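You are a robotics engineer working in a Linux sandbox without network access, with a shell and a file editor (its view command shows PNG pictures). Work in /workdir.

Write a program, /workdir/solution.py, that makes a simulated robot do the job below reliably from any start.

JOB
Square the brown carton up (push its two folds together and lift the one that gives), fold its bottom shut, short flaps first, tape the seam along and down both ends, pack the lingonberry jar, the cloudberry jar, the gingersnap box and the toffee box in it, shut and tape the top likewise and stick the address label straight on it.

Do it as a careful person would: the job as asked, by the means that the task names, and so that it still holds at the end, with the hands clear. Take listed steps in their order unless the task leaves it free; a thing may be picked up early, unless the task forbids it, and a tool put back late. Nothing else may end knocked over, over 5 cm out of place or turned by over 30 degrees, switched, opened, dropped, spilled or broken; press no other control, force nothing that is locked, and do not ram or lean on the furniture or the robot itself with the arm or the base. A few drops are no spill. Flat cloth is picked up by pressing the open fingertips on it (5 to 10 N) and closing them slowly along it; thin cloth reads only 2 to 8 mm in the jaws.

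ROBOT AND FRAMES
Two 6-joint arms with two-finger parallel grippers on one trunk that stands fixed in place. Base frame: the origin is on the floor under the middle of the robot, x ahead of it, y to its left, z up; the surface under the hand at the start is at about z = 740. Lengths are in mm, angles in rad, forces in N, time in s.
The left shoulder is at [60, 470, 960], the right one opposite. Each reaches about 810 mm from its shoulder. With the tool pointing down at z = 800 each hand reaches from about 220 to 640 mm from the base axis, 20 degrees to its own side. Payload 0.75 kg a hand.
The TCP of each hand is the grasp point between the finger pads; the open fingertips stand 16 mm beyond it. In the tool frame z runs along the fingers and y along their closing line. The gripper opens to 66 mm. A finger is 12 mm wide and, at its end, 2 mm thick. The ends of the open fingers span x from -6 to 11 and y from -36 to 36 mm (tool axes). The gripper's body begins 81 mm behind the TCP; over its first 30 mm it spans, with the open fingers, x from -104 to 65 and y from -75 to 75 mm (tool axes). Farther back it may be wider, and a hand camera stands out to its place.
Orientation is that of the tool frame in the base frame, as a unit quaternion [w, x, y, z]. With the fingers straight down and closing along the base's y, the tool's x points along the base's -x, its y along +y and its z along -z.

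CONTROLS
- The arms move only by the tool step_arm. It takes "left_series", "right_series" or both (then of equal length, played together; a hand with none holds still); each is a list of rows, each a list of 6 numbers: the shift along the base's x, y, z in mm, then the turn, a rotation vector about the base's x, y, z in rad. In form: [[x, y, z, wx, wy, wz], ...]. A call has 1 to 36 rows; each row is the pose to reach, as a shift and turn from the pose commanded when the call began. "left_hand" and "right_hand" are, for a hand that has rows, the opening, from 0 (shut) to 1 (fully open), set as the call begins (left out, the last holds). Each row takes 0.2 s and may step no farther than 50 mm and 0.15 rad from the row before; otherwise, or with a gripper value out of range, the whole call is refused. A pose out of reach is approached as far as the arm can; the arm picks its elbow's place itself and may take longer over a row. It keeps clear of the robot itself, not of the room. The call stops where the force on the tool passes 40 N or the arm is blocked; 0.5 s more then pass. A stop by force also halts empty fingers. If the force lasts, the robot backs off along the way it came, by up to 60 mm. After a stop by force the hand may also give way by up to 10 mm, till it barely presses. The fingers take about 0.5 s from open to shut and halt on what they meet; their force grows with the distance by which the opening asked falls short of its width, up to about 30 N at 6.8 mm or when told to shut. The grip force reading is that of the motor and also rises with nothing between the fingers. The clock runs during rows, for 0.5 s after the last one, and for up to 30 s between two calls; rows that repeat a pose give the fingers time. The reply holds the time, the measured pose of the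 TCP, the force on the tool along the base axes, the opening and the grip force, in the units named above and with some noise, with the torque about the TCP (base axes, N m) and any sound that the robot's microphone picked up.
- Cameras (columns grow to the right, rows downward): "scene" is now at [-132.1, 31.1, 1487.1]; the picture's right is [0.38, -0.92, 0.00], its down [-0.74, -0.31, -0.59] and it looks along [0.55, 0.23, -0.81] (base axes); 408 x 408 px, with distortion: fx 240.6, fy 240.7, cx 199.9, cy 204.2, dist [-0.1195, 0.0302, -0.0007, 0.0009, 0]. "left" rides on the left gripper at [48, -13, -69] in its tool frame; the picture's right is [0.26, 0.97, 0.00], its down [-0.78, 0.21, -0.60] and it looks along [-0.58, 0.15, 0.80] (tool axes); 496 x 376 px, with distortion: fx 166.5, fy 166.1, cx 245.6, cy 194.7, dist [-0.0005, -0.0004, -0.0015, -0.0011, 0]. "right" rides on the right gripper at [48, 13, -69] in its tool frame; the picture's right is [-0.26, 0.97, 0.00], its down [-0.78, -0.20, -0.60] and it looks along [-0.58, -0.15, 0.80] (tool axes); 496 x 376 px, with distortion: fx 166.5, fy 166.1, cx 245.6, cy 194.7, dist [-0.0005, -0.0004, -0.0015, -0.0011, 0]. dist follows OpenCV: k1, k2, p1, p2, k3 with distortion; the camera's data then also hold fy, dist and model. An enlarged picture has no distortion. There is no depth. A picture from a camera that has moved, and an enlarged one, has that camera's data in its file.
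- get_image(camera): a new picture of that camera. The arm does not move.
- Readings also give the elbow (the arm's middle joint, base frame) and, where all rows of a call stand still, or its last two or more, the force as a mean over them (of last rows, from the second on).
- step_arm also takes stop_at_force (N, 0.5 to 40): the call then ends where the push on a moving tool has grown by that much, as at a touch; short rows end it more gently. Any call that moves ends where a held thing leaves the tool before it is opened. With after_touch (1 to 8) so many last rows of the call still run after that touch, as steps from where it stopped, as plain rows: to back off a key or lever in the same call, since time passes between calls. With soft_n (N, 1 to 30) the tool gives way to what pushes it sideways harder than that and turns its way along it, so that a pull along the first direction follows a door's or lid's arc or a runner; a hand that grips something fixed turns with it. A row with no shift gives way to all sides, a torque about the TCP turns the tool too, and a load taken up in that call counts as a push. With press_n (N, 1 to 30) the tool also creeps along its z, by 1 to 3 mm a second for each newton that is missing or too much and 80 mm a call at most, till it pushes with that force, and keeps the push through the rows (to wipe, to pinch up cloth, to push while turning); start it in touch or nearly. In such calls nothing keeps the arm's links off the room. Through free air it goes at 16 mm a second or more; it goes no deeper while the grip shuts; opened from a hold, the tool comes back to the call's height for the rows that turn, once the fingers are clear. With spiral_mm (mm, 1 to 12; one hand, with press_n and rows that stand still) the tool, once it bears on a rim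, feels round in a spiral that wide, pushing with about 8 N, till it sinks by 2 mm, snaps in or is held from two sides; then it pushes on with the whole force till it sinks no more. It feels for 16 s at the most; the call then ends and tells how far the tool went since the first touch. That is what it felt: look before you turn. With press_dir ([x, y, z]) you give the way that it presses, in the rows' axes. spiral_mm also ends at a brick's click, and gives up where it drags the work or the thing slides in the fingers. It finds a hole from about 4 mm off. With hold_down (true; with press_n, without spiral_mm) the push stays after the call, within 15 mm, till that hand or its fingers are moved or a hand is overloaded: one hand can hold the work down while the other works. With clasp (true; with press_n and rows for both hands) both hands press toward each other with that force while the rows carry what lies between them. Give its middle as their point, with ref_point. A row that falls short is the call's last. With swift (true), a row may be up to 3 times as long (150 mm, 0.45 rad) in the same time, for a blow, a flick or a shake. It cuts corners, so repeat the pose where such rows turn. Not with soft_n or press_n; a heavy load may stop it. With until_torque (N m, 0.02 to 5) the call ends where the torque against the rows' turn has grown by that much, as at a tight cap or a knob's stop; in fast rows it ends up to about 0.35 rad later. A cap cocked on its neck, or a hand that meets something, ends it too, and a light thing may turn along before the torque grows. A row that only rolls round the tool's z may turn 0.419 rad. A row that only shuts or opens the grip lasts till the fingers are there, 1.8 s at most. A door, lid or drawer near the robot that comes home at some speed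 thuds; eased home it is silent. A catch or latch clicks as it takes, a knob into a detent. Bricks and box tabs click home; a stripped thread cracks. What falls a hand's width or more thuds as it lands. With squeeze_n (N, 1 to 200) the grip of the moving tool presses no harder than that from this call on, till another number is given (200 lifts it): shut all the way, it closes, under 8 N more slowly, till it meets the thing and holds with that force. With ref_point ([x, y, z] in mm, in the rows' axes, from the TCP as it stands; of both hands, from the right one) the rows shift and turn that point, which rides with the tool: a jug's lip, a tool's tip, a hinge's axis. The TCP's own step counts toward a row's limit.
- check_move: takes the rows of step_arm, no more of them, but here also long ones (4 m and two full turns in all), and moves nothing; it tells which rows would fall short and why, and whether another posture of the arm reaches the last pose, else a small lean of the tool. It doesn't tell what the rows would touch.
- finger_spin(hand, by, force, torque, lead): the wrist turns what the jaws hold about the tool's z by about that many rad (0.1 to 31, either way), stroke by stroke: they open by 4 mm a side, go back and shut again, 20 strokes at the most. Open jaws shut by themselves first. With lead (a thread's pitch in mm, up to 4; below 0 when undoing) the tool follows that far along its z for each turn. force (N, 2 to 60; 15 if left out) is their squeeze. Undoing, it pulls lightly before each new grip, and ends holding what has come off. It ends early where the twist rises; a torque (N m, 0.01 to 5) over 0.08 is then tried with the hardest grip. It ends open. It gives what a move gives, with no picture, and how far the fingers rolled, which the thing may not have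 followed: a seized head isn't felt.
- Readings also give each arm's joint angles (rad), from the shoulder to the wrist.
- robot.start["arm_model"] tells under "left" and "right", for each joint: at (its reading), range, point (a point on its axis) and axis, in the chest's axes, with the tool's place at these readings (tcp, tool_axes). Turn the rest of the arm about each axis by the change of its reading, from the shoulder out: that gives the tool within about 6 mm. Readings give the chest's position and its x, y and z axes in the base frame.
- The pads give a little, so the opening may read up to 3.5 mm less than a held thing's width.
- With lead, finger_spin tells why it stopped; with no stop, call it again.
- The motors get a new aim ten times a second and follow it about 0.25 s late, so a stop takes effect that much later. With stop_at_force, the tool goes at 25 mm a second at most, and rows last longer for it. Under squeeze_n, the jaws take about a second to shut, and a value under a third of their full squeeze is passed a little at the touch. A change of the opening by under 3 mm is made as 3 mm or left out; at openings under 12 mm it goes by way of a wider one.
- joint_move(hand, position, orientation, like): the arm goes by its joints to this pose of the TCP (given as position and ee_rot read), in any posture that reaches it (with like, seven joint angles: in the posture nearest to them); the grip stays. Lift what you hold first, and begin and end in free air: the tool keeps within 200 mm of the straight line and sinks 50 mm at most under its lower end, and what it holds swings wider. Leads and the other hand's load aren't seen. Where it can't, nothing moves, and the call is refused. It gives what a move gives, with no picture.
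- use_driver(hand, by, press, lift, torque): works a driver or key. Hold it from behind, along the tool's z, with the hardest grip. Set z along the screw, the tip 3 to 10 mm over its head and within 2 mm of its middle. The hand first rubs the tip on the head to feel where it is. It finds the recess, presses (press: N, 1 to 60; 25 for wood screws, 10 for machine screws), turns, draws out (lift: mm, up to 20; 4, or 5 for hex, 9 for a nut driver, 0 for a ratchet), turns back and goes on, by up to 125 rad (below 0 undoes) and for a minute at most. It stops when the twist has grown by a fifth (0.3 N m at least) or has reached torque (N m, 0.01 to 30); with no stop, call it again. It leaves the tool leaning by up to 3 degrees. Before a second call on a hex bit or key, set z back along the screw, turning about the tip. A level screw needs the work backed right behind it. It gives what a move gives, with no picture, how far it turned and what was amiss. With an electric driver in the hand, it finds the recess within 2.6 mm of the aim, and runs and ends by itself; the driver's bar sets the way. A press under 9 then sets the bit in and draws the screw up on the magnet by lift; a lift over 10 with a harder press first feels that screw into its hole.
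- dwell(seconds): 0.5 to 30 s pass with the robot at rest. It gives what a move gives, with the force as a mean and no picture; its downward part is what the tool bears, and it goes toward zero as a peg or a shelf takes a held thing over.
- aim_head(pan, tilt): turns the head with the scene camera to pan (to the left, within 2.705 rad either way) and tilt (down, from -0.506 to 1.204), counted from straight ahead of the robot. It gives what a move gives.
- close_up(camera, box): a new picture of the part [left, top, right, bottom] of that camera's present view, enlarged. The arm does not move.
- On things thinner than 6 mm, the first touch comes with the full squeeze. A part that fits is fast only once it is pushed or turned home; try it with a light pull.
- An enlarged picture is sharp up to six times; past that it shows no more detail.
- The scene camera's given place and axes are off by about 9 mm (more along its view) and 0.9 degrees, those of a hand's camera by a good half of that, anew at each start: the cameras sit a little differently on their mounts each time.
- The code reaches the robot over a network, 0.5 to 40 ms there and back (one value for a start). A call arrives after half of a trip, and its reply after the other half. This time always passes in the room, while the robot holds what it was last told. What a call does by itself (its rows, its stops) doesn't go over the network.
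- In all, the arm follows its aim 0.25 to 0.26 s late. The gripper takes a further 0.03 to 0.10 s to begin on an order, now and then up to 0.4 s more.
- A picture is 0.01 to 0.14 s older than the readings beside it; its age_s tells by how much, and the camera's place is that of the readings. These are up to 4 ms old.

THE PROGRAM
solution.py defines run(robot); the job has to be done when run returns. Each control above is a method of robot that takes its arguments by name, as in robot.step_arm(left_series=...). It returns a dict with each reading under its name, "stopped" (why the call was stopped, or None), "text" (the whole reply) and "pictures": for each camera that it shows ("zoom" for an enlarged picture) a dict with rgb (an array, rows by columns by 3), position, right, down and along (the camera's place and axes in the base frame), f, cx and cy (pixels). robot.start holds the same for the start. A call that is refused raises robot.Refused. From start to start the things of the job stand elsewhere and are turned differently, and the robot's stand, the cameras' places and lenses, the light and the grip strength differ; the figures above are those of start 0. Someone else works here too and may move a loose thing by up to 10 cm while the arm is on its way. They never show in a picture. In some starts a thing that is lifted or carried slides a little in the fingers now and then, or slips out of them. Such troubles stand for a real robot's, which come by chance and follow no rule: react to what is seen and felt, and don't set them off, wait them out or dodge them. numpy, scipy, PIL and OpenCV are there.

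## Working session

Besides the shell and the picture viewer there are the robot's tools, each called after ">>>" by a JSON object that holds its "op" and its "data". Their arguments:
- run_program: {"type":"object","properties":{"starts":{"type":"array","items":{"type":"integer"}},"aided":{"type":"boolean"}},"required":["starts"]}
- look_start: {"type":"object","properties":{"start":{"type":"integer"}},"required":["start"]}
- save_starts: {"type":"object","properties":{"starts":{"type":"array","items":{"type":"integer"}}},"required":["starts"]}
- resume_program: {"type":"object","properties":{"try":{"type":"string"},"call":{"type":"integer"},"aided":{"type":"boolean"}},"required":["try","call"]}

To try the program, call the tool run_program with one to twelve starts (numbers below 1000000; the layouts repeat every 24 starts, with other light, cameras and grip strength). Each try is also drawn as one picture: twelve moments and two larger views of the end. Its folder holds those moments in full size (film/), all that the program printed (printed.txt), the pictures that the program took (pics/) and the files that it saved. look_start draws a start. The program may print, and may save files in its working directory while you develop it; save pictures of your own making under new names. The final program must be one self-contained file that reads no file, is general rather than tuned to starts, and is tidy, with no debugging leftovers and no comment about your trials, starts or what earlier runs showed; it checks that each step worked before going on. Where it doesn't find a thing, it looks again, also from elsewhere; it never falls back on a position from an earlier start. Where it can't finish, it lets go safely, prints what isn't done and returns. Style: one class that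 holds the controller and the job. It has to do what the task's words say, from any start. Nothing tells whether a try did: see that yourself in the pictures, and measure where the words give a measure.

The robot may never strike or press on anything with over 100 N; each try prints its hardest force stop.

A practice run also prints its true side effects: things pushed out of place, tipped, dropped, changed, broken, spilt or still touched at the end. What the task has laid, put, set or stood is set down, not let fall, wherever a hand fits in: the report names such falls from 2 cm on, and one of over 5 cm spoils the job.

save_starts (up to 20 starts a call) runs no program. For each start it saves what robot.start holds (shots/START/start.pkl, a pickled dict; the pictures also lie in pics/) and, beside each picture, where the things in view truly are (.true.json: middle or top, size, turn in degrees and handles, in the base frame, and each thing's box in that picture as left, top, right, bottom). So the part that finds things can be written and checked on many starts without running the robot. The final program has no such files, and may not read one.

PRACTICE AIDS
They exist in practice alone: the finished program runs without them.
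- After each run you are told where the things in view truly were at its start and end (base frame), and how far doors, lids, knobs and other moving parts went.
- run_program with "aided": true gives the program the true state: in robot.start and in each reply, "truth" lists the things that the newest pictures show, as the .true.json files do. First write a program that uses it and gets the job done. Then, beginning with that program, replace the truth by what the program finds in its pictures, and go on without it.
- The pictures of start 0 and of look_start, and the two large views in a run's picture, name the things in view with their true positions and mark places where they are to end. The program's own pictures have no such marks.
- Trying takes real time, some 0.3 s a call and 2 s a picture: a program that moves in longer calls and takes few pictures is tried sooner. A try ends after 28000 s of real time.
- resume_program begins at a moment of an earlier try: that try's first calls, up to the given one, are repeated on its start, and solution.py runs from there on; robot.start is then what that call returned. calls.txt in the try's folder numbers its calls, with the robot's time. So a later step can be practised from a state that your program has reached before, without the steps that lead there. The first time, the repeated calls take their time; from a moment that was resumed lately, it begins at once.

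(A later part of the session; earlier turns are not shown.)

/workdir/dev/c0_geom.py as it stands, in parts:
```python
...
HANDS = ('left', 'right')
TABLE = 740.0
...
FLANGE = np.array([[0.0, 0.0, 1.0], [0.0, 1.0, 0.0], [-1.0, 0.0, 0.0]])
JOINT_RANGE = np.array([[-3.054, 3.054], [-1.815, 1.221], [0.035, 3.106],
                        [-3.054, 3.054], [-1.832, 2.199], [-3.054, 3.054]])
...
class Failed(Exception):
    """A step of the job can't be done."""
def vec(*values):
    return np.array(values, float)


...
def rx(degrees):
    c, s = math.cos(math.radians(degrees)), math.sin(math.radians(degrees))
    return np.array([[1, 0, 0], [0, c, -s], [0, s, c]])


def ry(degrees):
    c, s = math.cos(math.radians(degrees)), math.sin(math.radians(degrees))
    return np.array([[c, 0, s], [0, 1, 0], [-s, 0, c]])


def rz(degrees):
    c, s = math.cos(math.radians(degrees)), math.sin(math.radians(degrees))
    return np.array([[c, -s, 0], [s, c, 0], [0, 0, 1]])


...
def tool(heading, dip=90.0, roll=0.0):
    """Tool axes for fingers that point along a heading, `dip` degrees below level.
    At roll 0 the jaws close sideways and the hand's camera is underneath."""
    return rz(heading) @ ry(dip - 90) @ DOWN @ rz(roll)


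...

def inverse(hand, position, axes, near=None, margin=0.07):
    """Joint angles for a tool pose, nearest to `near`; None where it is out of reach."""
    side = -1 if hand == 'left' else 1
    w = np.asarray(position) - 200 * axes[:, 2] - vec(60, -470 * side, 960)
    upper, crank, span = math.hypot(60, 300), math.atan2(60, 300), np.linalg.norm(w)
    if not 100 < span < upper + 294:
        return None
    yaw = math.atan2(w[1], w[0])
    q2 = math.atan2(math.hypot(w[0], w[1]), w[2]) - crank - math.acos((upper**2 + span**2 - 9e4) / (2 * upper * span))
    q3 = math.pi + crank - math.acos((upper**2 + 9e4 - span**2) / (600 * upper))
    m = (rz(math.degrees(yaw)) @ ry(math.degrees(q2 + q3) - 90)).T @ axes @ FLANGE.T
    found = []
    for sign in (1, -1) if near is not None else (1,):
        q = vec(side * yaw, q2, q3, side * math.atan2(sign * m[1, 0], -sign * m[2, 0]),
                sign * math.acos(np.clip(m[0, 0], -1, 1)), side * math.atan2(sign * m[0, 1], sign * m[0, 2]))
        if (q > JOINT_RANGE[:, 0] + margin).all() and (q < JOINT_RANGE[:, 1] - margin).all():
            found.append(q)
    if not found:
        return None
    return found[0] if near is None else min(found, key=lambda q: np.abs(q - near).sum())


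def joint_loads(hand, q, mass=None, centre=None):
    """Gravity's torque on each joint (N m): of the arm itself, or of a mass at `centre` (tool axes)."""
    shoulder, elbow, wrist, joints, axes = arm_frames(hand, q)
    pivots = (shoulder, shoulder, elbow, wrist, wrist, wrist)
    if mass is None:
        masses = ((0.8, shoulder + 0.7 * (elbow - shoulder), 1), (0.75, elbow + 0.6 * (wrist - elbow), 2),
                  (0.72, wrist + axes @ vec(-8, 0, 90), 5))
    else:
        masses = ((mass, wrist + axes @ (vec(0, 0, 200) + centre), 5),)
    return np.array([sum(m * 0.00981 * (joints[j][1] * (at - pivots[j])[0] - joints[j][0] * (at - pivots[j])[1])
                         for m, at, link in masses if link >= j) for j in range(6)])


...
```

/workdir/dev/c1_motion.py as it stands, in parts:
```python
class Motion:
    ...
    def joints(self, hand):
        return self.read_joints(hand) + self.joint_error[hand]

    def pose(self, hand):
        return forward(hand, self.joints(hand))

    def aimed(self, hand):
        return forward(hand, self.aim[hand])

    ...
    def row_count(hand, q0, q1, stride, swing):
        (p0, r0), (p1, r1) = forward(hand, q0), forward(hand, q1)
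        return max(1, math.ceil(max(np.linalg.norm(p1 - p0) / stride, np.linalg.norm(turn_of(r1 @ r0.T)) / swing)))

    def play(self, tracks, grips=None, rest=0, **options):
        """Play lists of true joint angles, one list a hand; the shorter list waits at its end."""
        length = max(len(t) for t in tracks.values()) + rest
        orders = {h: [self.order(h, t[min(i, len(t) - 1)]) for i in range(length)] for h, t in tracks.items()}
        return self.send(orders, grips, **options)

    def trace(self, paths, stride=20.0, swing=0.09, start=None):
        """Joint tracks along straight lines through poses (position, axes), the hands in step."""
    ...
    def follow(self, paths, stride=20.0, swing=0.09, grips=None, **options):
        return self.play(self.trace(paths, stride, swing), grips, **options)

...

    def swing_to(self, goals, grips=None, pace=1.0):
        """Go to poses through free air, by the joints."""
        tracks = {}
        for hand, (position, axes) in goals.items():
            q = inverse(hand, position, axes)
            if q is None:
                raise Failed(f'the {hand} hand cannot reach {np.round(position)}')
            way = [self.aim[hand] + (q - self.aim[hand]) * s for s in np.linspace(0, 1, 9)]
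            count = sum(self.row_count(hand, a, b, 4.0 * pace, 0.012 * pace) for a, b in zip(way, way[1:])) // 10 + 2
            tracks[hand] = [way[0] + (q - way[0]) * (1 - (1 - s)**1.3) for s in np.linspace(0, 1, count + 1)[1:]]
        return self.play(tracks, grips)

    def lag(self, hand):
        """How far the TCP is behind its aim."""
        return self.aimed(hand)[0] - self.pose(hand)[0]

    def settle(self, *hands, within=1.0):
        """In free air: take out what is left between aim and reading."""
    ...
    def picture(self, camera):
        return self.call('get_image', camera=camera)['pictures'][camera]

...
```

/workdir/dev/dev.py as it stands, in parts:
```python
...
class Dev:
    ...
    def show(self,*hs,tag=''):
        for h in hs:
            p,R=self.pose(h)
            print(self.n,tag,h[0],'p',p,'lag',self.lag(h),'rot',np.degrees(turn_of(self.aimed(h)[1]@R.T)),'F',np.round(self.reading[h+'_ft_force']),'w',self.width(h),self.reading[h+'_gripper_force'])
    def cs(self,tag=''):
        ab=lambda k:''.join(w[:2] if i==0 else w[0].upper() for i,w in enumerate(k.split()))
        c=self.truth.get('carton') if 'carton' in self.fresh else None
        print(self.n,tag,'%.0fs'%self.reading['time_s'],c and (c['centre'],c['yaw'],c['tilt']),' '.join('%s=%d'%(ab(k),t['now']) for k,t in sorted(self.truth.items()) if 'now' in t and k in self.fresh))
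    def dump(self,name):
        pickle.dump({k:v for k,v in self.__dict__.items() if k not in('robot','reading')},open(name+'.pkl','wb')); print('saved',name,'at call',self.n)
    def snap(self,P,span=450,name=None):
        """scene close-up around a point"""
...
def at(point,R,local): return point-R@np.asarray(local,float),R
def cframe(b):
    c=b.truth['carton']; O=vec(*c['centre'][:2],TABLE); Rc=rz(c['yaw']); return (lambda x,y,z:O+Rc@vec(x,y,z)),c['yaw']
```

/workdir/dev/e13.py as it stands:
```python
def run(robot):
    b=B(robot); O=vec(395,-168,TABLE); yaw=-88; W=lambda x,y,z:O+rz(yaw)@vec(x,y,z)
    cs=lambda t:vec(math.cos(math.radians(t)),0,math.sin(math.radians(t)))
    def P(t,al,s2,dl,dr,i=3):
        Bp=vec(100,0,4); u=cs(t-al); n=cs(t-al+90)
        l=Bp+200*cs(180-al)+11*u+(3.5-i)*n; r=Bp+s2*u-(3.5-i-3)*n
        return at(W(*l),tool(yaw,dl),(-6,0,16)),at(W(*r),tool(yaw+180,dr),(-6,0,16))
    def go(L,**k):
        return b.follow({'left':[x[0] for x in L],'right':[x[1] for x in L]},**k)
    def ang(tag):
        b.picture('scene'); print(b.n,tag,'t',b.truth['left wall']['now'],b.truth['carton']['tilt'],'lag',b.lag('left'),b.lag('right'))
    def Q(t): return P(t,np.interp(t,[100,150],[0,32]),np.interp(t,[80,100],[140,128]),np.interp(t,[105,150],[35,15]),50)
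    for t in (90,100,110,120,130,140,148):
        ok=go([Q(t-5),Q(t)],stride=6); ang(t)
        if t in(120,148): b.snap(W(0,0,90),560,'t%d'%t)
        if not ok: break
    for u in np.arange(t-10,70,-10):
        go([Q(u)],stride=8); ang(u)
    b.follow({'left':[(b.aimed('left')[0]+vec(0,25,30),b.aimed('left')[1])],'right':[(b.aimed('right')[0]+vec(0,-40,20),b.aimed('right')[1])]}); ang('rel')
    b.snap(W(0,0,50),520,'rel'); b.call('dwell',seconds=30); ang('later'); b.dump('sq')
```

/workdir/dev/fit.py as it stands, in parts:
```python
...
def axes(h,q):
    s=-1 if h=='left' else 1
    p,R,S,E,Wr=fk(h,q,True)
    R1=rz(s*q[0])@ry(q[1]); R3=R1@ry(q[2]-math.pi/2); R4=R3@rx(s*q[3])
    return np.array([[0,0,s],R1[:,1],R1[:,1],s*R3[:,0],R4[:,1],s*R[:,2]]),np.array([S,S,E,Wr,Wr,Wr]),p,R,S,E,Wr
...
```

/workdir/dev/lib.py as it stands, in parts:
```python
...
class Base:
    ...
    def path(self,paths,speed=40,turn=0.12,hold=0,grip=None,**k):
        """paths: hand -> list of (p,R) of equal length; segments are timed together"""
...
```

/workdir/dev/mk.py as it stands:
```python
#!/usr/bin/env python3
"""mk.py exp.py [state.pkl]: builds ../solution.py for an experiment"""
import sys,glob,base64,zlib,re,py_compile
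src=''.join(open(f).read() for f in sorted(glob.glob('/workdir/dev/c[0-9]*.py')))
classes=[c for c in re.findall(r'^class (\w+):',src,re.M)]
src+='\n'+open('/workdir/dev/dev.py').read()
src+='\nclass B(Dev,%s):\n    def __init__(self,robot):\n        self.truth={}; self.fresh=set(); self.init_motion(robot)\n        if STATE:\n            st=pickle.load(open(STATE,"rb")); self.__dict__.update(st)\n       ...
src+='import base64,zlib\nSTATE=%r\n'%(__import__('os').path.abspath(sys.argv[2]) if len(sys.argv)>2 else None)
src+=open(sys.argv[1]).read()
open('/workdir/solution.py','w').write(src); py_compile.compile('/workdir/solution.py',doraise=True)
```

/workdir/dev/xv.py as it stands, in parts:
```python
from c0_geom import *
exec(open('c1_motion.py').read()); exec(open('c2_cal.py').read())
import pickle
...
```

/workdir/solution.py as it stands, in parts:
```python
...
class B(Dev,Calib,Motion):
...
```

>>> {"op": "resume_program", "data": {"try": "021_start8", "call": 18, "aided": true}}

```text
start 8: the program ran to its end; ended at 79 s after 35 calls; force stops 1, the hardest at 41 N; side effects: none; picture: runs/023_start8/film.png
truly, at the start (base frame, mm): brown carton middle [442.0, -133.0, 742.0], turned -89.0 degrees; lingonberry jar middle [321.0, 153.0, 781.0], turned 87.0 degrees; brown carton inside top [398.0, -134.0, 813.0], turned -89.0 degrees; cloudberry jar middle [327.0, 263.0, 781.0], turned 87.0 degrees; gingersnap box middle [408.0, 148.0, 768.0], turned 87.0 degrees; toffee box middle [414.0, 258.0, 765.0], turned 87.0 degrees; address label middle [518.0, 76.0, 815.0], turned -84.0 degrees; preserve board middle [366.0, 206.0, 744.0], turned 87.0 degrees; label feeder middle [544.0, 79.0, 777.0], turned -84.0 degrees;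 brown carton left bottom flap middle [360.0, -105.0, 748.0], turned to 0.0 degrees (shut 90.0, open 0.0); brown carton front bottom flap middle [356.0, -135.0, 742.0], turned to 0.0 degrees (shut 90.0, open 0.0); brown carton back bottom flap middle [359.0, -275.0, 751.0], turned to 0.0 degrees (shut 90.0, open 0.0); brown carton left wall middle [442.0, -103.0, 748.0], turned to 2.0 degrees (shut 90.0, open 0.0); brown carton back wall middle [445.0, -273.0, 751.0], turned to 178.0 degrees (shut 90.0, open 0.0); brown carton left top flap middle [524.0, -102.0, 748.0], turned to 0.0 degrees (shut 90.0, open 0.0); brown carton front top flap middle [529.0, -132.0, 742.0], turned to 0.0 degrees (shut 90.0, open 0.0)
truly, at the end (base frame, mm): brown carton middle [390.0, -158.0, 742.0], turned -89.0 degrees; lingonberry jar middle [321.0, 153.0, 781.0], turned 87.0 degrees; brown carton inside top [346.0, -159.0, 813.0], turned -89.0 degrees; cloudberry jar middle [327.0, 263.0, 781.0], turned 87.0 degrees; gingersnap box middle [408.0, 148.0, 768.0], turned 87.0 degrees; toffee box middle [414.0, 258.0, 765.0], turned 87.0 degrees; address label middle [518.0, 77.0, 815.0], turned -84.0 degrees; brown carton left wall middle [389.0, -111.0, 790.0], turned to 39.5 degrees (shut 90.0, open 0.0); brown carton left top flap middle [472.0, -109.0, 790.0], turned to 0.0 degrees (shut 90.0, open 0.0); brown carton left bottom flap middle [307.0, -113.0, 790.0], turned to 0.0 degrees (shut 90.0, open 0.0); brown carton back wall middle [393.0, -266.0, 835.0], turned to 140.5 degrees (shut 90.0, open 0.0); brown carton right wall middle [394.0, -314.0, 787.0], turned to 39.5 degrees (shut 90.0, open 0.0); brown carton back top flap middle [479.0, -264.0, 835.0], turned to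 0.0 degrees (shut 90.0, open 0.0); brown carton back bottom flap middle [307.0, -268.0, 835.0], turned to 0.0 degrees (shut 90.0, open 0.0); brown carton right top flap middle [477.0, -311.0, 787.0], turned to -0.0 degrees (shut 90.0, open 0.0); brown carton right bottom flap middle [312.0, -315.0, 787.0], turned to 0.0 degrees (shut 90.0, open 0.0)
truly, parts that move: brown carton left bottom flap turns from 90 (shut) to 0 (open) degrees: 0 at the start, 0 to 0 on the way, 0 at the end; brown carton front bottom flap turns from 90 (shut) to 0 (open) degrees: 0 at the start, 0 to 0.1 on the way, 0.1 at the end; brown carton back bottom flap turns from 90 (shut) to 0 (open) degrees: 0 at the start, 0 to 0 on the way, 0 at the end; brown carton left wall turns from 90 (shut) to 0 (open) degrees: 2 at the start, 2 to 91.6 on the way, 39.5 at the end; brown carton back wall turns from 90 (shut) to 0 (open) degrees: 178 at the start, 88.4 to 178 on the way, 140.5 at the end; brown carton left top flap turns from 90 (shut) to 0 (open) degrees: 0 at the start, 0 to 0 on the way, 0 at the end; brown carton front top flap turns from 90 (shut) to 0 (open) degrees: 0 at the start, 0 to 0.1 on the way, 0.1 at the end; brown carton right wall turns from 90 (shut) to 0 (open) degrees: 77.9 at the start, 39.5 to 91.6 on the way, 39.5 at the end
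20 90 t 91.6 2 lag [-4.9 -3.3  1.3] [ -2.6  -2.5 -10.6]
22 100 t 88.7 13 lag [-4.6 -2.7  1.1] [-2.   1.4  0.2]
24 110 t 51.8 29 lag [-2.  -3.2  6.8] [-0.4  1.7  2.1]
26 120 t 54.0 27 lag [ -2.9 -10.8  23.6] [-3.4  6.8  0.6]
29 130 t 56.8 25 lag [ -4.9 -20.1  40.6] [-6.2 13.5 -0.6]
31 140 t 60.7 22 lag [-14.5 -30.8  50.3] [-13.9  22.7  -2.5]
STOP 32 stopped in row 3 (right hand): the force on the tool passed its limit at 41 N (the readings are from after the stop); the commanded pose is now the measured one
33 148 t 61.2 21 lag [0. 0. 0.] [0. 0. 0.]
36 138 t 61.1 20 lag [-17.7 -29.8  43.3] [-13.7  23.3  -0.2]
38 128 t 54.7 26 lag [ -4.1 -17.1  32.7] [-8.9 11.3 -7.9]
40 118 t 52.6 27 lag [-4.2 -8.1 14.5] [-6.9  4.5 -8.7]
42 108 t 51.5 28 lag [-2.4 -0.9 -2.9] [-1.8  0.3 -5.4]
44 98 t 50.5 27 lag [ -4.    2.1 -13.4] [-1.6 -0.9 -4.5]
46 88 t 50.5 20 lag [ -4.4   2.1 -13.3] [-1.9 -1.  -4.5]
48 78 t 50.3 16 lag [ -2.9   2.3 -12.9] [-1.  -0.8 -4.2]
50 rel t 39.5 0 lag [ -3.2   3.4 -12.9] [-1.1 -1.9 -4.2]
53 later t 39.5 0 lag [ -3.4   1.8 -18.1] [ -4.2  -0.2 -10.2]
saved sq at call 53
```

```bash
cd /workdir; python3 dev/mont.py L 3 500 's0*.png'
```

```text
(1500, 500) 3
```

View /workdir/pics/m.png

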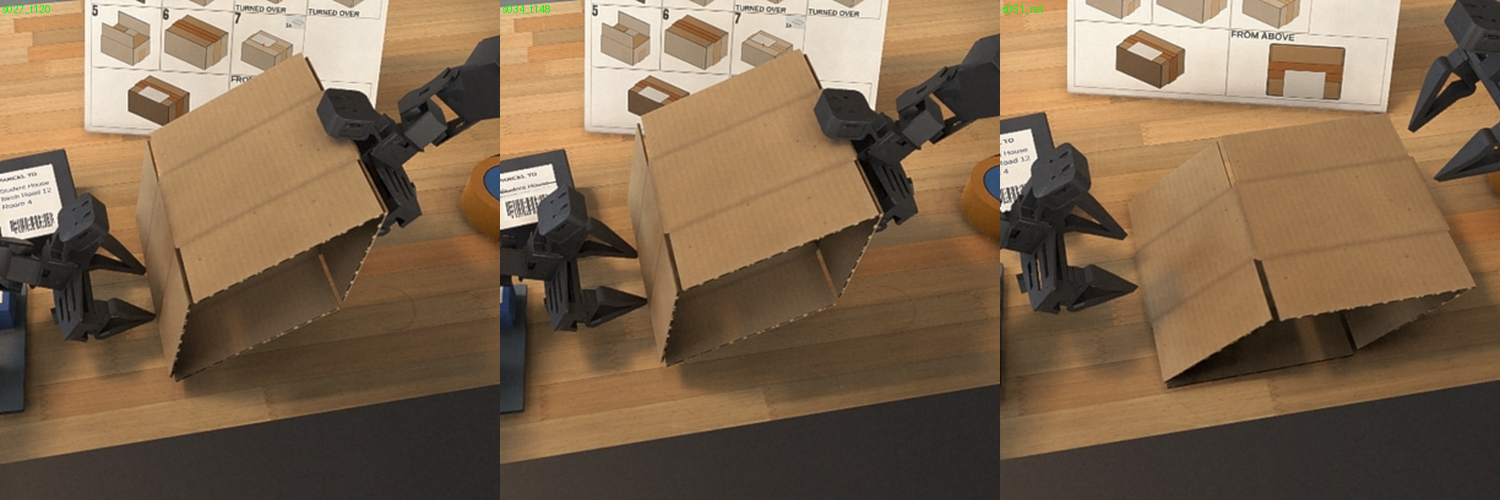

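```bash
cd /workdir/dev; python3 - <<'E'
s=open('e13.py').read()
s=s.replace("np.interp(t,[100,150],[0,32]),np.interp(t,[80,100],[140,128]),np.interp(t,[105,150],[35,15]),50)","np.interp(t,[110,150],[0,32]),np.interp(t,[115,135],[140,130]),np.interp(t,[112,150],[35,15]),55)")
s=s.replace("r=Bp+s2*u-(3.5-i-3)*n","r=Bp+s2*u-(3.5-i-3.5)*n")
s=s.replace("for u in np.arange(t-10,70,-10)","for u in np.arange(t-15,80,-15)")
open('e13.py','w').write(s)
E
python3 mk.py e13.py t80.pkl
```

```text
(no output)
```

>>> {"op": "resume_program", "data": {"try": "021_start8", "call": 18, "aided": true}}

```text
start 8: the program ran to its end; ended at 78 s after 29 calls; force stops 0; side effects: none; picture: runs/024_start8/film.png
truly, at the start (base frame, mm): brown carton middle [442.0, -133.0, 742.0], turned -89.0 degrees; lingonberry jar middle [321.0, 153.0, 781.0], turned 87.0 degrees; brown carton inside top [398.0, -134.0, 813.0], turned -89.0 degrees; cloudberry jar middle [327.0, 263.0, 781.0], turned 87.0 degrees; gingersnap box middle [408.0, 148.0, 768.0], turned 87.0 degrees; toffee box middle [414.0, 258.0, 765.0], turned 87.0 degrees; address label middle [518.0, 76.0, 815.0], turned -84.0 degrees; preserve board middle [366.0, 206.0, 744.0], turned 87.0 degrees; label feeder middle [544.0, 79.0, 777.0], turned -84.0 degrees; brown carton left bottom flap middle [360.0, -105.0, 748.0], turned to 0.0 degrees (shut 90.0, open 0.0); brown carton front bottom flap middle [356.0, -135.0, 742.0], turned to 0.0 degrees (shut 90.0, open 0.0); brown carton back bottom flap middle [359.0, -275.0, 751.0], turned to 0.0 degrees (shut 90.0, open 0.0); brown carton left wall middle [442.0, -103.0, 748.0], turned to 2.0 degrees (shut 90.0, open 0.0); brown carton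 back wall middle [445.0, -273.0, 751.0], turned to 178.0 degrees (shut 90.0, open 0.0); brown carton left top flap middle [524.0, -102.0, 748.0], turned to 0.0 degrees (shut 90.0, open 0.0); brown carton front top flap middle [529.0, -132.0, 742.0], turned to 0.0 degrees (shut 90.0, open 0.0)
truly, at the end (base frame, mm): brown carton middle [390.0, -168.0, 742.0], turned -88.0 degrees; lingonberry jar middle [321.0, 153.0, 781.0], turned 87.0 degrees; cloudberry jar middle [327.0, 263.0, 781.0], turned 87.0 degrees; gingersnap box middle [408.0, 148.0, 768.0], turned 87.0 degrees; toffee box middle [414.0, 258.0, 765.0], turned 87.0 degrees; address label middle [518.0, 76.0, 815.0], turned -84.0 degrees; brown carton left wall middle [386.0, -70.0, 814.0], turned to 86.4 degrees (shut 90.0, open 0.0); brown carton left top flap middle [468.0, -67.0, 814.0], turned to 0.0 degrees (shut 90.0, open 0.0); brown carton left bottom flap middle [304.0, -73.0, 814.0], turned to 0.0 degrees (shut 90.0, open 0.0); brown carton right wall middle [394.0, -274.0, 813.0], turned to 86.4 degrees (shut 90.0, open 0.0); brown carton right bottom flap middle [312.0, -277.0, 813.0], turned to 0.0 degrees (shut 90.0, open 0.0); brown carton right top flap middle [477.0, -270.0, 813.0], turned to -0.0 degrees (shut 90.0, open 0.0); brown carton back wall middle [390.0, -176.0, 885.0], turned to 93.6 degrees (shut 90.0, open 0.0); brown carton front top flap middle [476.0, -164.0, 742.0], turned to 0.2 degrees (shut 90.0, open 0.0); brown carton front bottom flap middle [304.0, -171.0, 742.0], turned to 0.1 degrees (shut 90.0, open 0.0); brown carton back bottom flap middle [304.0, -180.0, 885.0], turned to 0.0 degrees (shut 90.0, open 0.0)
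truly, parts that move: brown carton left bottom flap turns from 90 (shut) to 0 (open) degrees: 0 at the start, 0 to 0 on the way, 0 at the end; brown carton front bottom flap turns from 90 (shut) to 0 (open) degrees: 0 at the start, 0 to 0.1 on the way, 0.1 at the end; brown carton back bottom flap turns from 90 (shut) to 0 (open) degrees: 0 at the start, 0 to 0 on the way, 0 at the end; brown carton left wall turns from 90 (shut) to 0 (open) degrees: 2 at the start, 2 to 135 on the way, 86.4 at the end; brown carton back wall turns from 90 (shut) to 0 (open) degrees: 178 at the start, 45 to 178 on the way, 93.6 at the end; brown carton left top flap turns from 90 (shut) to 0 (open) degrees: 0 at the start, 0 to 0 on the way, 0 at the end; brown carton front top flap turns from 90 (shut) to 0 (open) degrees: 0 at the start, 0 to 0.2 on the way, 0.2 at the end; brown carton right wall turns from 90 (shut) to 0 (open) degrees: 77.9 at the start, 77.9 to 135 on the way, 86.4 at the end
20 90 t 90.5 2 lag [-4.9 -3.3  1.3] [-1.6  0.3 -4. ]
22 100 t 101.4 2 lag [-4.2 -2.1  0.7] [-1.6 -1.9 -5.6]
24 110 t 112.6 2 lag [-3.6 -1.   0.2] [-1.7 -1.  -1.8]
26 120 t 118.1 7 lag [ 0.5 -2.3  9.2] [-2.8  1.4 -1. ]
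29 130 t 128.5 16 lag [-1.5 -3.4  7.7] [-1.3  1.4  0.6]
31 140 t 135.0 22 lag [-2.8 -5.6 12.4] [-2.8  4.5  0.3]
33 148 t 135.0 26 lag [ -7.  -13.4  18.8] [-6.9 13.7  0.6]
36 133 t 131.8 19 lag [-2.3 -3.5  5.1] [-1.7  2.7  4. ]
38 118 t 118.9 8 lag [-0.4 -1.5  3. ] [-0.1  0.4  3.6]
40 103 t 105.7 2 lag [-1.  -0.4  0.8] [-0.9  0.1  3. ]
42 88 t 90.5 2 lag [-2.1 -1.8  1.1] [-0.8 -0.3  3. ]
44 rel t 86.4 0 lag [1.  0.4 3.7] [-0.  -0.2  4. ]
47 later t 86.4 0 lag [-0.7 -0.5 -1.9] [-1.8  1.3 -1.7]
saved sq at call 47
```

```bash
cd /workdir; python3 dev/mont.py L 3 500 's0*.png'
```

```text
(1500, 500) 3
```

View /workdir/pics/m.png

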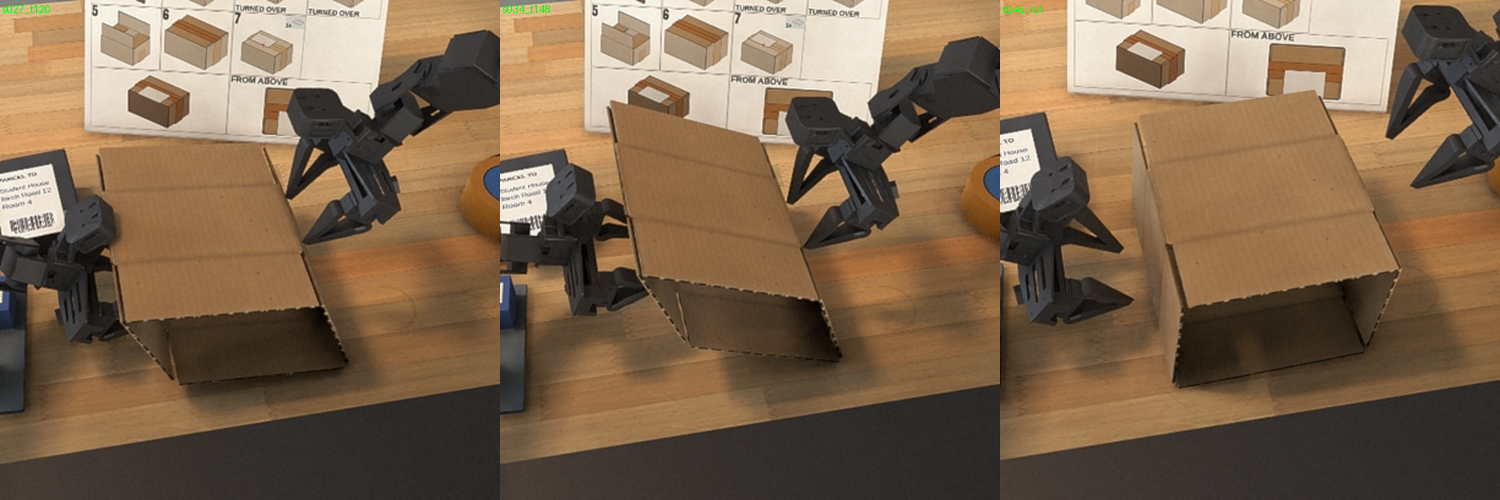

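```bash
cd /workdir/dev; cp ../runs/024_start8/sq.pkl sq24.pkl; python3 - <<'E'
s=open('c0_geom.py').read()
old=s[s.index('def inverse('):s.index('def joint_loads')]
new='''def postures(hand, position, axes, margin=0.07):
    """The joint angles for a tool pose: with the wrist bent either way, as far as the joints allow."""
    side = -1 if hand == 'left' else 1
    w = np.asarray(position) - 200 * axes[:, 2] - vec(60, -470 * side, 960)
    upper, crank, span = math.hypot(60, 300), math.atan2(60, 300), np.linalg.norm(w)
    if not 100 < span < upper + 294:
        return []
    yaw = math.atan2(w[1], w[0])
    q2 = math.atan2(math.hypot(w[0], w[1]), w[2]) - crank - math.acos((upper**2 + span**2 - 9e4) / (2 * upper * span))
    q3 = math.pi + crank - math.acos((upper**2 + 9e4 - span**2) / (600 * upper))
    m = (rz(math.degrees(yaw)) @ ry(math.degrees(q2 + q3) - 90)).T @ axes @ FLANGE.T
    both = [vec(side * yaw, q2, q3, side * math.atan2(s * m[1, 0], -s * m[2, 0]),
                s * math.acos(min(1.0, max(-1.0, m[0, 0]))), side * math.atan2(s * m[0, 1], s * m[0, 2])) for s in (1, -1)]
    return [q for q in both if (q > JOINT_RANGE[:, 0] + margin).all() and (q < JOINT_RANGE[:, 1] - margin).all()]


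def inverse(hand, position, axes, near=np.zeros(6)):
    """The joint angles nearest to `near` for a tool pose; None where it is out of reach."""
    return min(postures(hand, position, axes), key=lambda q: np.abs(q - near).sum(), default=None)


'''
open('c0_geom.py','w').write(s.replace(old,new))
s=open('c1_motion.py').read()
old=s[s.index('    def swing_to('):s.index('    def lag(')]
new='''    def swing(self, goals, grips=None, pace=1.0):
        """Go to joint angles through free air."""
        tracks = {}
        for hand, q in goals.items():
            way = [self.aim[hand] + (q - self.aim[hand]) * s for s in np.linspace(0, 1, 9)]
            count = sum(self.row_count(hand, a, b, 4.0 * pace, 0.012 * pace) for a, b in zip(way, way[1:])) // 10 + 2
            count = max(count, math.ceil(np.abs(q - way[0]).max() / 0.13 / pace))
            tracks[hand] = [way[0] + (q - way[0]) * (1 - (1 - s)**1.3) for s in np.linspace(0, 1, count + 1)[1:]]
        return self.play(tracks, grips)

    def best_start(self, hand, path):
        """The posture at a path's first pose from which the path is easiest to follow."""
        rated = []
        for q in postures(hand, *path[0]):
            try:
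                track = np.array([q] + self.trace({hand: path}, start={hand: q})[hand])
            except Failed:
                continue
            rated.append((np.abs(track[:, [3, 5]]).max() + 0.2 * np.abs(q - self.aim[hand]).sum(), tuple(q)))
        if not rated:
            raise Failed(f'the {hand} hand cannot reach {np.round(path[0][0])}')
        return np.array(min(rated)[1])

    def swing_to(self, goals, grips=None, pace=1.0):
        return self.swing({h: self.best_start(h, g if isinstance(g, list) else [g]) for h, g in goals.items()}, grips, pace)

'''
open('c1_motion.py','w').write(s.replace(old,new))
E
cat > e14.py <<'E'
def run(robot):
    b=B(robot); b.picture('scene'); W,yaw=cframe(b); Y=rz(yaw)
    C0=W(4,0,74); a=40
    def hands(C,rot,gap,az=45,off=(-12,18)):
        R=Y@rx(rot); return {h:at(C+R@vec(s*(103.5+gap)+off[1]*0.06,*off),R@rx(az)@tool(0 if s<0 else 180,a),(-6,0,16)) for h,s in (('left',-1),('right',1))}
    def P(L): return {h:[x[h] for x in L] for h in HANDS}
    def up(d,z): return {h:(p+vec(0,0,z),R) for h,(p,R) in d.items()}
    C1=vec(350,-110,TABLE+121)
    seq=[hands(C0+(C1-C0)*vec(1,1,0)*r/90+vec(0,0,74*math.cos(math.radians(r))+121*math.sin(math.radians(r))-74+12),-r,-7) for r in np.linspace(0,90,13)]
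    pre=[up(hands(C0,0,30),90),hands(C0,0,25),hands(C0,0,8)]
    b.follow({h:[(b.aimed(h)[0]+vec(0,0,100),b.aimed(h)[1])] for h in HANDS})
    b.swing_to(P(pre+seq),{'left':66,'right':66}); b.follow(P(pre)); b.settle(*HANDS); b.show(*HANDS)
    b.follow(P([hands(C0,0,-7)]),stride=4); b.show(*HANDS); b.snap(C0,560,'a'); b.cs()
    b.follow(P(seq[:7]),stride=15); b.show(*HANDS); b.snap(C0,560,'b'); b.cs()
    b.follow(P(seq[7:]),stride=15); b.show(*HANDS); b.snap(C0,560,'c'); b.cs()
    b.follow(P([hands(C1,-90,-7)]),stride=5);b.show(*HANDS)
    b.follow(P([hands(C1,-90,25),up(hands(C1,-90,30),100)]),stride=10); b.snap(C1,560,'d'); b.cs()
    for h in HANDS: print(b.aim[h]*57.3,b.joints(h)*57.3)
    for k,t in b.truth.items():
        if k in b.fresh and ('flap' in k or 'wall' in k): print(k,t.get('pivot'),t.get('axis'),t['centre'])
    b.dump('st')
E
python3 mk.py e14.py sq24.pkl; cat mock.py | head -50
```

```text
#!/usr/bin/env python3
"""kinematic dry run of ../solution.py: mock.py START [state.pkl]"""
import sys,pickle,json,runpy,os,io,contextlib,traceback
import numpy as np
from c0_geom import *
class Refused(Exception): pass
class Mock:
    Refused=Refused
    def __init__(s,i,st):
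        s.start=pickle.load(open(f'/workdir/shots/{i}/start.pkl','rb')); th={}
        for c in('scene','left','right'):
            for t in json.load(open(f'/workdir/shots/{i}/pics/000_{c}.true.json'))['things']: th[t['name']]=t
        if i==8: th['blue tape gun']={'name':'blue tape gun','centre':[427,-540,769],'yaw':-9,'tilt':0,'foot_top_z':[0,0],'handles':[]}
        s.start['truth']=list(th.values()); s.r=dict(s.start); s.pics=s.start['pictures']; s.t=0
        s.q={h:np.delete(np.array(s.r[h+'_joint angles']),2) for h in HANDS}
        if st and 'sent' in st:
            s.q=dict(st['sent']); s.start=s.rep()
    def rep(s):
        r=dict(s.r); r['time_s']=s.t; r['text']=''
        for h in HANDS: r[h+'_joint angles']=list(np.insert(s.q[h],2,0)); r[h+'_position']=list(forward(h,s.q[h])[0])
        return r
    def step_arm(s,**k):
        n=0
        for h in HANDS:
            if h+'_hand' in k: s.r[h+'_gripper_width']=66*k[h+'_hand']
            if h+'_series' not in k: continue
            p,R=forward(h,s.q[h]); n=len(k[h+'_series']); last=np.zeros(3),np.eye(3)
            for row in k[h+'_series']:
                T=turn(row[3:]); assert np.linalg.norm(row[:3]-last[0])<=50 and np.linalg.norm(turn_of(T@last[1].T))<=.15,'row too long'
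                last=np.array(row[:3]),T
                q=inverse(h,p+row[:3],T@R,s.q[h],margin=0)
                if q is None: print('MOCK unreachable',h,p+row[:3],file=sys.stderr)
                else: s.q[h]=q
        s.t+=.2*n+.5
        return s.rep()
    def get_image(s,camera): return {**s.rep(),'pictures':s.pics}
    def close_up(s,camera,box): return {'text':'','stopped':None,'pictures':{'zoom':s.pics[camera]}}
    def aim_head(s,pan,tilt): return s.rep()
    def dwell(s,seconds): s.t+=seconds; return s.rep()
os.makedirs('/tmp/mock',exist_ok=True); 
g=runpy.run_path('/workdir/solution.py'); os.chdir('/tmp/mock')
m=Mock(int(sys.argv[1]),pickle.load(open(g['STATE'],'rb')) if g.get('STATE') else None)
o=io.StringIO()
try:
    with contextlib.redirect_stdout(o): g['run'](m)
    print('mock ok, %.0f s'%m.t)
except Exception: print(o.getvalue()[-600:]); traceback.print_exc(limit=-5)
```

>>> {"op": "resume_program", "data": {"try": "024_start8", "call": 47, "aided": true}}

```text
start 8: the program ran to its end; ended at 102 s after 16 calls; force stops 0; side effects: none; picture: runs/025_start8/film.png
truly, at the start (base frame, mm): brown carton middle [442.0, -133.0, 742.0], turned -89.0 degrees; lingonberry jar middle [321.0, 153.0, 781.0], turned 87.0 degrees; brown carton inside top [398.0, -134.0, 813.0], turned -89.0 degrees; cloudberry jar middle [327.0, 263.0, 781.0], turned 87.0 degrees; gingersnap box middle [408.0, 148.0, 768.0], turned 87.0 degrees; toffee box middle [414.0, 258.0, 765.0], turned 87.0 degrees; address label middle [518.0, 76.0, 815.0], turned -84.0 degrees; preserve board middle [366.0, 206.0, 744.0], turned 87.0 degrees; label feeder middle [544.0, 79.0, 777.0], turned -84.0 degrees; brown carton left bottom flap middle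 [360.0, -105.0, 748.0], turned to 0.0 degrees (shut 90.0, open 0.0); brown carton front bottom flap middle [356.0, -135.0, 742.0], turned to 0.0 degrees (shut 90.0, open 0.0); brown carton back bottom flap middle [359.0, -275.0, 751.0], turned to 0.0 degrees (shut 90.0, open 0.0); brown carton left wall middle [442.0, -103.0, 748.0], turned to 2.0 degrees (shut 90.0, open 0.0); brown carton back wall middle [445.0, -273.0, 751.0], turned to 178.0 degrees (shut 90.0, open 0.0); brown carton left top flap middle [524.0, -102.0, 748.0], turned to 0.0 degrees (shut 90.0, open 0.0); brown carton front top flap middle [529.0, -132.0, 742.0], turned to 0.0 degrees (shut 90.0, open 0.0)
truly, at the end (base frame, mm): brown carton middle [370.0, -74.0, 742.0], turned -90.0 degrees; lingonberry jar middle [321.0, 153.0, 781.0], turned 87.0 degrees; brown carton inside top [325.0, -74.0, 813.0], turned -90.0 degrees; cloudberry jar middle [327.0, 263.0, 781.0], turned 87.0 degrees; gingersnap box middle [408.0, 148.0, 768.0], turned 87.0 degrees; toffee box middle [414.0, 258.0, 765.0], turned 87.0 degrees; address label middle [518.0, 76.0, 815.0], turned -84.0 degrees; brown carton back wall middle [369.0, -144.0, 867.0], turned to 120.0 degrees (shut 90.0, open 0.0); brown carton left wall middle [370.0, -7.0, 805.0], turned to 60.0 degrees (shut 90.0, open 0.0); brown carton right wall middle [369.0, -211.0, 803.0], turned to 60.0 degrees (shut 90.0, open 0.0); brown carton back top flap middle [456.0, -144.0, 867.0], turned to 0.0 degrees (shut 90.0, open 0.0); brown carton back bottom flap middle [283.0, -144.0, 867.0], turned to 0.0 degrees (shut 90.0, open 0.0); brown carton left bottom flap middle [288.0, -7.0, 805.0], turned to 0.0 degrees (shut 90.0, open 0.0); brown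 carton right top flap middle [452.0, -211.0, 803.0], turned to -0.0 degrees (shut 90.0, open 0.0); brown carton left top flap middle [452.0, -8.0, 805.0], turned to 0.0 degrees (shut 90.0, open 0.0); brown carton right bottom flap middle [287.0, -210.0, 803.0], turned to 0.2 degrees (shut 90.0, open 0.0)
truly, parts that move: brown carton left bottom flap turns from 90 (shut) to 0 (open) degrees: 0 at the start, 0 to 0 on the way, 0 at the end; brown carton front bottom flap turns from 90 (shut) to 0 (open) degrees: 0 at the start, 0 to 0.1 on the way, 0.1 at the end; brown carton back bottom flap turns from 90 (shut) to 0 (open) degrees: 0 at the start, 0 to 0 on the way, 0 at the end; brown carton left wall turns from 90 (shut) to 0 (open) degrees: 2 at the start, 2 to 135 on the way, 60 at the end; brown carton back wall turns from 90 (shut) to 0 (open) degrees: 178 at the start, 45 to 178 on the way, 120 at the end; brown carton left top flap turns from 90 (shut) to 0 (open) degrees: 0 at the start, 0 to 0 on the way, 0 at the end; brown carton front top flap turns from 90 (shut) to 0 (open) degrees: 0 at the start, 0 to 0.2 on the way, 0.2 at the end; brown carton right wall turns from 90 (shut) to 0 (open) degrees: 77.9 at the start, 40.5 to 135 on the way, 60 at the end
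54  l p [369.9 -45.8 836.6] lag [-0.2 -0.3 -0.6] rot [ 0.1 -0.1  0.3] F [  6. -11.  -8.] w 65.9 0.0
54  r p [ 377.9 -301.6  835.3] lag [0.7 0.4 0.7] rot [ 0.2  0.2 -0. ] F [6. 1. 6.] w 65.9 0.1
55  l p [373.2 -57.3 833.9] lag [-3.  -3.7  2.1] rot [-0.2  0.2 -0.5] F [-6. 15.  4.] w 65.9 0.2
55  r p [ 378.7 -291.4  834.7] lag [-0.6  5.3  1.3] rot [ 0.2 -0.1  0.8] F [-6. -7.  4.] w 65.9 0.1
56  91s ([392.0, -172.0, 747.0], -86.0, 3) baBF=0 baTF=0 baW=95 frBF=0 leBF=0 leTF=0 leW=84 riBF=0 riTF=0 riW=84
57  l p [370.1 -28.2 914.7] lag [ 0.4 -1.2  2.1] rot [-0.4  0.1 -0.2] F [-9. 10.  1.] w 65.9 0.0
57  r p [ 378.1 -256.1  914.3] lag [0.2 1.6 2.5] rot [ 0.5 -0.1  0.2] F [-11.  -0.   1.] w 65.9 0.1
58  94s ([379.0, -120.0, 742.0], -91.0, 0) baBF=0 baTF=0 baW=105 leBF=0 leTF=0 leW=75 riBF=0 riTF=0 riW=75
59  l p [367.8   2.6 886.8] lag [ 0.3 -0.4  2.2] rot [-0.7  0.3 -0.2] F [-11.   8.   2.] w 65.9 0.0
59  r p [ 377.2 -223.9  888.7] lag [-1.2  1.   0.3] rot [0.2 0.5 0.1] F [-12.  -2.   4.] w 65.9 0.1
60  97s ([372.0, -85.0, 742.0], -91.0, 0) baBF=0 baTF=0 baW=132 leBF=0 leTF=0 leW=47 riBF=0 riTF=0 riW=47
61  l p [368.6   3.  876. ] lag [-0.5 -0.8  1. ] rot [-0.3  0.2  0. ] F [1. 0. 3.] w 65.9 0.1
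61  r p [ 377.  -223.7  876.9] lag [-1.1  0.9  0.1] rot [ 0.1  0.1 -0. ] F [-5. -3.  6.] w 65.9 0.0
63  102s ([370.0, -74.0, 742.0], -90.0, 0) baBF=0 baTF=0 baW=120 leBF=0 leTF=0 leW=60 riBF=0 riTF=0 riW=60
[  35.    30.5   83.1 -113.1  -74.2  123.7] [  35.    30.6   83.2 -113.7  -74.   123.8]
[   8.3   20.2  100.5 -125.5  -94.9  104.4] [   8.3   20.5  100.6 -126.   -94.4  104.4]
left bottom flap [323.0, -7.0, 805.0] [0.0, -0.5, 0.87] [288.0, -7.0, 805.0]
back bottom flap [319.0, -144.0, 867.0] [0.0, -1.0, 0.0] [283.0, -144.0, 867.0]
left wall [370.0, -44.0, 865.0] [-1.0, 0.0, 0.0] [370.0, -7.0, 805.0]
back wall [369.0, -244.0, 865.0] [-1.0, 0.0, 0.0] [369.0, -144.0, 867.0]
left top flap [417.0, -8.0, 805.0] [0.0, 0.5, -0.87] [452.0, -8.0, 805.0]
back top flap [420.0, -144.0, 867.0] [0.0, 1.0, 0.0] [456.0, -144.0, 867.0]
right bottom flap [322.0, -210.0, 803.0] [0.0, 0.5, -0.87] [287.0, -210.0, 803.0]
right wall [369.0, -174.0, 743.0] [-1.0, 0.0, 0.0] [369.0, -211.0, 803.0]
right top flap [416.0, -211.0, 803.0] [0.0, -0.5, 0.87] [452.0, -211.0, 803.0]
saved st at call 63
```

```bash
cd /workdir; python3 dev/mont.py L 4 400 's0*.png'
```

```text
(1600, 400) 4
```

View /workdir/pics/m.png

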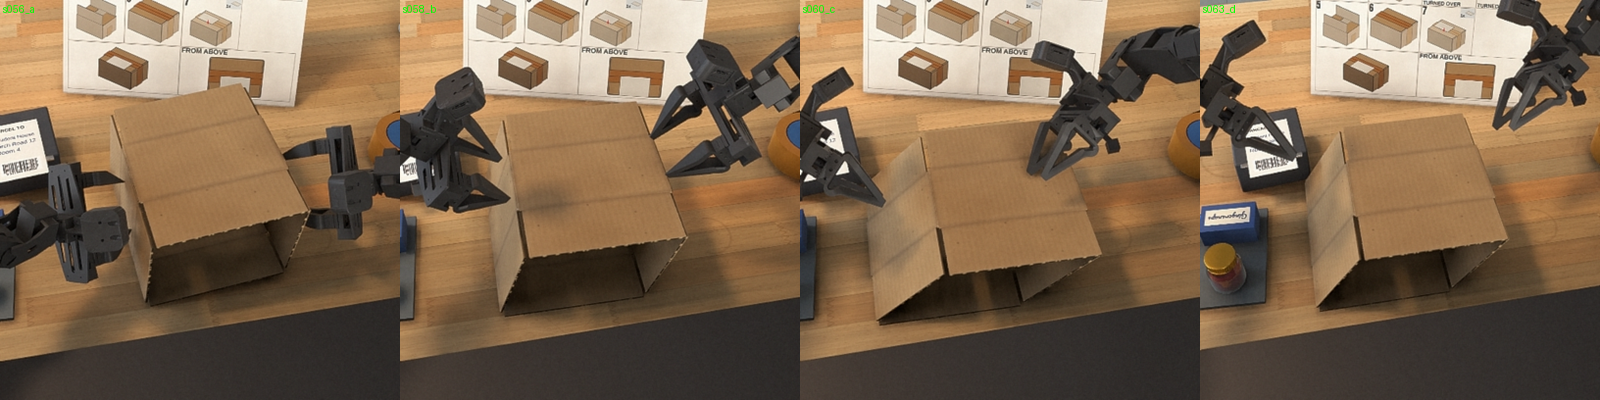

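```bash
cd /workdir/dev; sed -i 's/inverse(h,p+row\[:3\],T@R,s.q\[h\],margin=0)/min(postures(h,p+row[:3],T@R,0),key=lambda q:np.abs(q-s.q[h]).sum(),default=None)/' mock.py; cat > e15.py <<'E'
def run(robot):
    b=B(robot); b.picture('scene'); W,yaw=cframe(b); Y=rz(yaw)
    C0=W(4,0,74); a=35
    def hands(C,rot,gap,az=45,off=(0,0)):
        R=Y@rx(rot); return {h:at(C+R@vec(s*(103.5+gap)+off[1]*0.06,*off),R@rx(az)@tool(0 if s<0 else 180,a),(-6,0,16)) for h,s in (('left',-1),('right',1))}
    def P(L): return {h:[x[h] for x in L] for h in HANDS}
    def up(d,z): return {h:(p+vec(0,0,z),R) for h,(p,R) in d.items()}
    def st(tag):
        b.picture('scene'); c=b.truth['carton']; print(b.n,tag,c['centre'],c['yaw'],c['tilt'],'t',b.truth['left wall']['now'],'lag',b.lag('left'),b.lag('right'),'d %.1f'%np.linalg.norm(b.pose('left')[0]-b.pose('right')[0]))
    G=-11
    seq=[hands(C0+vec(0,0,74*math.cos(math.radians(r))+121*math.sin(math.radians(r))-74+12),-r,G) for r in np.linspace(0,90,13)]
    pre=[up(hands(C0,0,30),90),hands(C0,0,25),hands(C0,0,8)]
    b.follow({h:[(b.aimed(h)[0]+vec(0,0,100),b.aimed(h)[1])] for h in HANDS})
    b.swing_to(P(pre+seq),{'left':66,'right':66}); b.follow(P(pre)); b.settle(*HANDS); st('pre')
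    for g in (0,-4,-8,G): b.follow(P([hands(C0,0,g)]),stride=4); st(g)
    for i,s in enumerate(seq):
        b.follow(P([s]),stride=10); st(i)
        if i in(0,3,6,12): b.snap(C0,560,'r%d'%i)
        if np.linalg.norm(b.lag('left')-b.lag('right'))<5: break
    b.dump('st')
E
python3 mk.py e15.py sq24.pkl
```

```text
(no output)
```

>>> {"op": "resume_program", "data": {"try": "024_start8", "call": 47, "aided": true}}

```text
start 8: the program ran to its end; ended at 94 s after 19 calls; force stops 0; side effects: parcel right is still touched; parcel left is still touched; picture: runs/026_start8/film.png
truly, at the start (base frame, mm): brown carton middle [442.0, -133.0, 742.0], turned -89.0 degrees; lingonberry jar middle [321.0, 153.0, 781.0], turned 87.0 degrees; brown carton inside top [398.0, -134.0, 813.0], turned -89.0 degrees; cloudberry jar middle [327.0, 263.0, 781.0], turned 87.0 degrees; gingersnap box middle [408.0, 148.0, 768.0], turned 87.0 degrees; toffee box middle [414.0, 258.0, 765.0], turned 87.0 degrees; address label middle [518.0, 76.0, 815.0], turned -84.0 degrees; preserve board middle [366.0, 206.0, 744.0], turned 87.0 degrees; label feeder middle [544.0, 79.0, 777.0], turned -84.0 degrees; brown carton left bottom flap middle [360.0, -105.0, 748.0], turned to 0.0 degrees (shut 90.0, open 0.0); brown carton front bottom flap middle [356.0, -135.0, 742.0], turned to 0.0 degrees (shut 90.0, open 0.0); brown carton back bottom flap middle [359.0, -275.0, 751.0], turned to 0.0 degrees (shut 90.0, open 0.0); brown carton left wall middle [442.0, -103.0, 748.0], turned to 2.0 degrees (shut 90.0, open 0.0); brown carton back wall middle [445.0, -273.0, 751.0], turned to 178.0 degrees (shut 90.0, open 0.0); brown carton left top flap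 middle [524.0, -102.0, 748.0], turned to 0.0 degrees (shut 90.0, open 0.0); brown carton front top flap middle [529.0, -132.0, 742.0], turned to 0.0 degrees (shut 90.0, open 0.0)
truly, at the end (base frame, mm): brown carton middle [397.0, -170.0, 773.0], turned -83.0 degrees; lingonberry jar middle [321.0, 153.0, 781.0], turned 87.0 degrees; cloudberry jar middle [327.0, 263.0, 781.0], turned 87.0 degrees; toffee box middle [414.0, 258.0, 765.0], turned 87.0 degrees; address label middle [518.0, 76.0, 815.0], turned -84.0 degrees; brown carton left wall middle [386.0, -80.0, 813.0], turned to 65.9 degrees (shut 90.0, open 0.0); brown carton right wall middle [410.0, -272.0, 876.0], turned to 65.9 degrees (shut 90.0, open 0.0); brown carton right bottom flap middle [328.0, -283.0, 875.0], turned to 0.0 degrees (shut 90.0, open 0.0); brown carton left bottom flap middle [304.0, -90.0, 813.0], turned to 0.0 degrees (shut 90.0, open 0.0); brown carton left top flap middle [468.0, -70.0, 813.0], turned to 0.0 degrees (shut 90.0, open 0.0); brown carton right top flap middle [492.0, -262.0, 875.0], turned to -0.0 degrees (shut 90.0, open 0.0); brown carton back wall middle [399.0, -183.0, 916.0], turned to 114.1 degrees (shut 90.0, open 0.0); brown carton front bottom flap middle [312.0, -181.0, 773.0], turned to 0.1 degrees (shut 90.0, open 0.0); brown carton back bottom flap middle [313.0, -193.0, 916.0], turned to 0.0 degrees (shut 90.0, open 0.0); brown carton front top flap middle [483.0, -159.0, 773.0], turned to 0.2 degrees (shut 90.0, open 0.0); brown carton back top flap middle [485.0, -172.0, 916.0], turned to 0.0 degrees (shut 90.0, open 0.0)
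truly, parts that move: brown carton left bottom flap turns from 90 (shut) to 0 (open) degrees: 0 at the start, 0 to 0 on the way, 0 at the end; brown carton front bottom flap turns from 90 (shut) to 0 (open) degrees: 0 at the start, 0 to 0.1 on the way, 0.1 at the end; brown carton back bottom flap turns from 90 (shut) to 0 (open) degrees: 0 at the start, 0 to 0 on the way, 0 at the end; brown carton left wall turns from 90 (shut) to 0 (open) degrees: 2 at the start, 2 to 86.4 on the way, 65.9 at the end; brown carton back wall turns from 90 (shut) to 0 (open) degrees: 178 at the start, 93.6 to 178 on the way, 114.1 at the end; brown carton left top flap turns from 90 (shut) to 0 (open) degrees: 0 at the start, 0 to 0 on the way, 0 at the end; brown carton front top flap turns from 90 (shut) to 0 (open) degrees: 0 at the start, 0 to 0.2 on the way, 0.2 at the end; brown carton right wall turns from 90 (shut) to 0 (open) degrees: 86.4 at the start, 65.9 to 86.4 on the way, 65.9 at the end
55 pre [390.0, -168.0, 742.0] -88.0 0 t 86.4 lag [-0.9 -0.5 -0.4] [-0.3  0.4 -0. ] d 256.9
57 0 [390.0, -168.0, 742.0] -88.0 0 t 83.2 lag [-0.5 -0.   0.4] [1.1 1.4 0.3] d 241.5
59 -4 [396.0, -169.0, 742.0] -83.0 0 t 84.7 lag [-1.9 -1.6  1.7] [0.2 3.4 0.1] d 237.0
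61 -8 [392.0, -174.0, 759.0] -86.0 10 t 77.5 lag [-3.3 -3.1  2.7] [-1.   4.8  0.3] d 231.9
63 -11 [398.0, -171.0, 771.0] -82.0 17 t 67.1 lag [-1.4 -1.3  1.5] [0.4 2.5 0.1] d 221.9
65 0 [397.0, -170.0, 773.0] -83.0 18 t 65.9 lag [-0.4 -1.   3.2] [-0.   1.7  1.6] d 220.8
saved st at call 66
```

```bash
cd /workdir; python3 dev/mont.py L 4 400 's0*.png'
```

```text
(400, 400) 1
```

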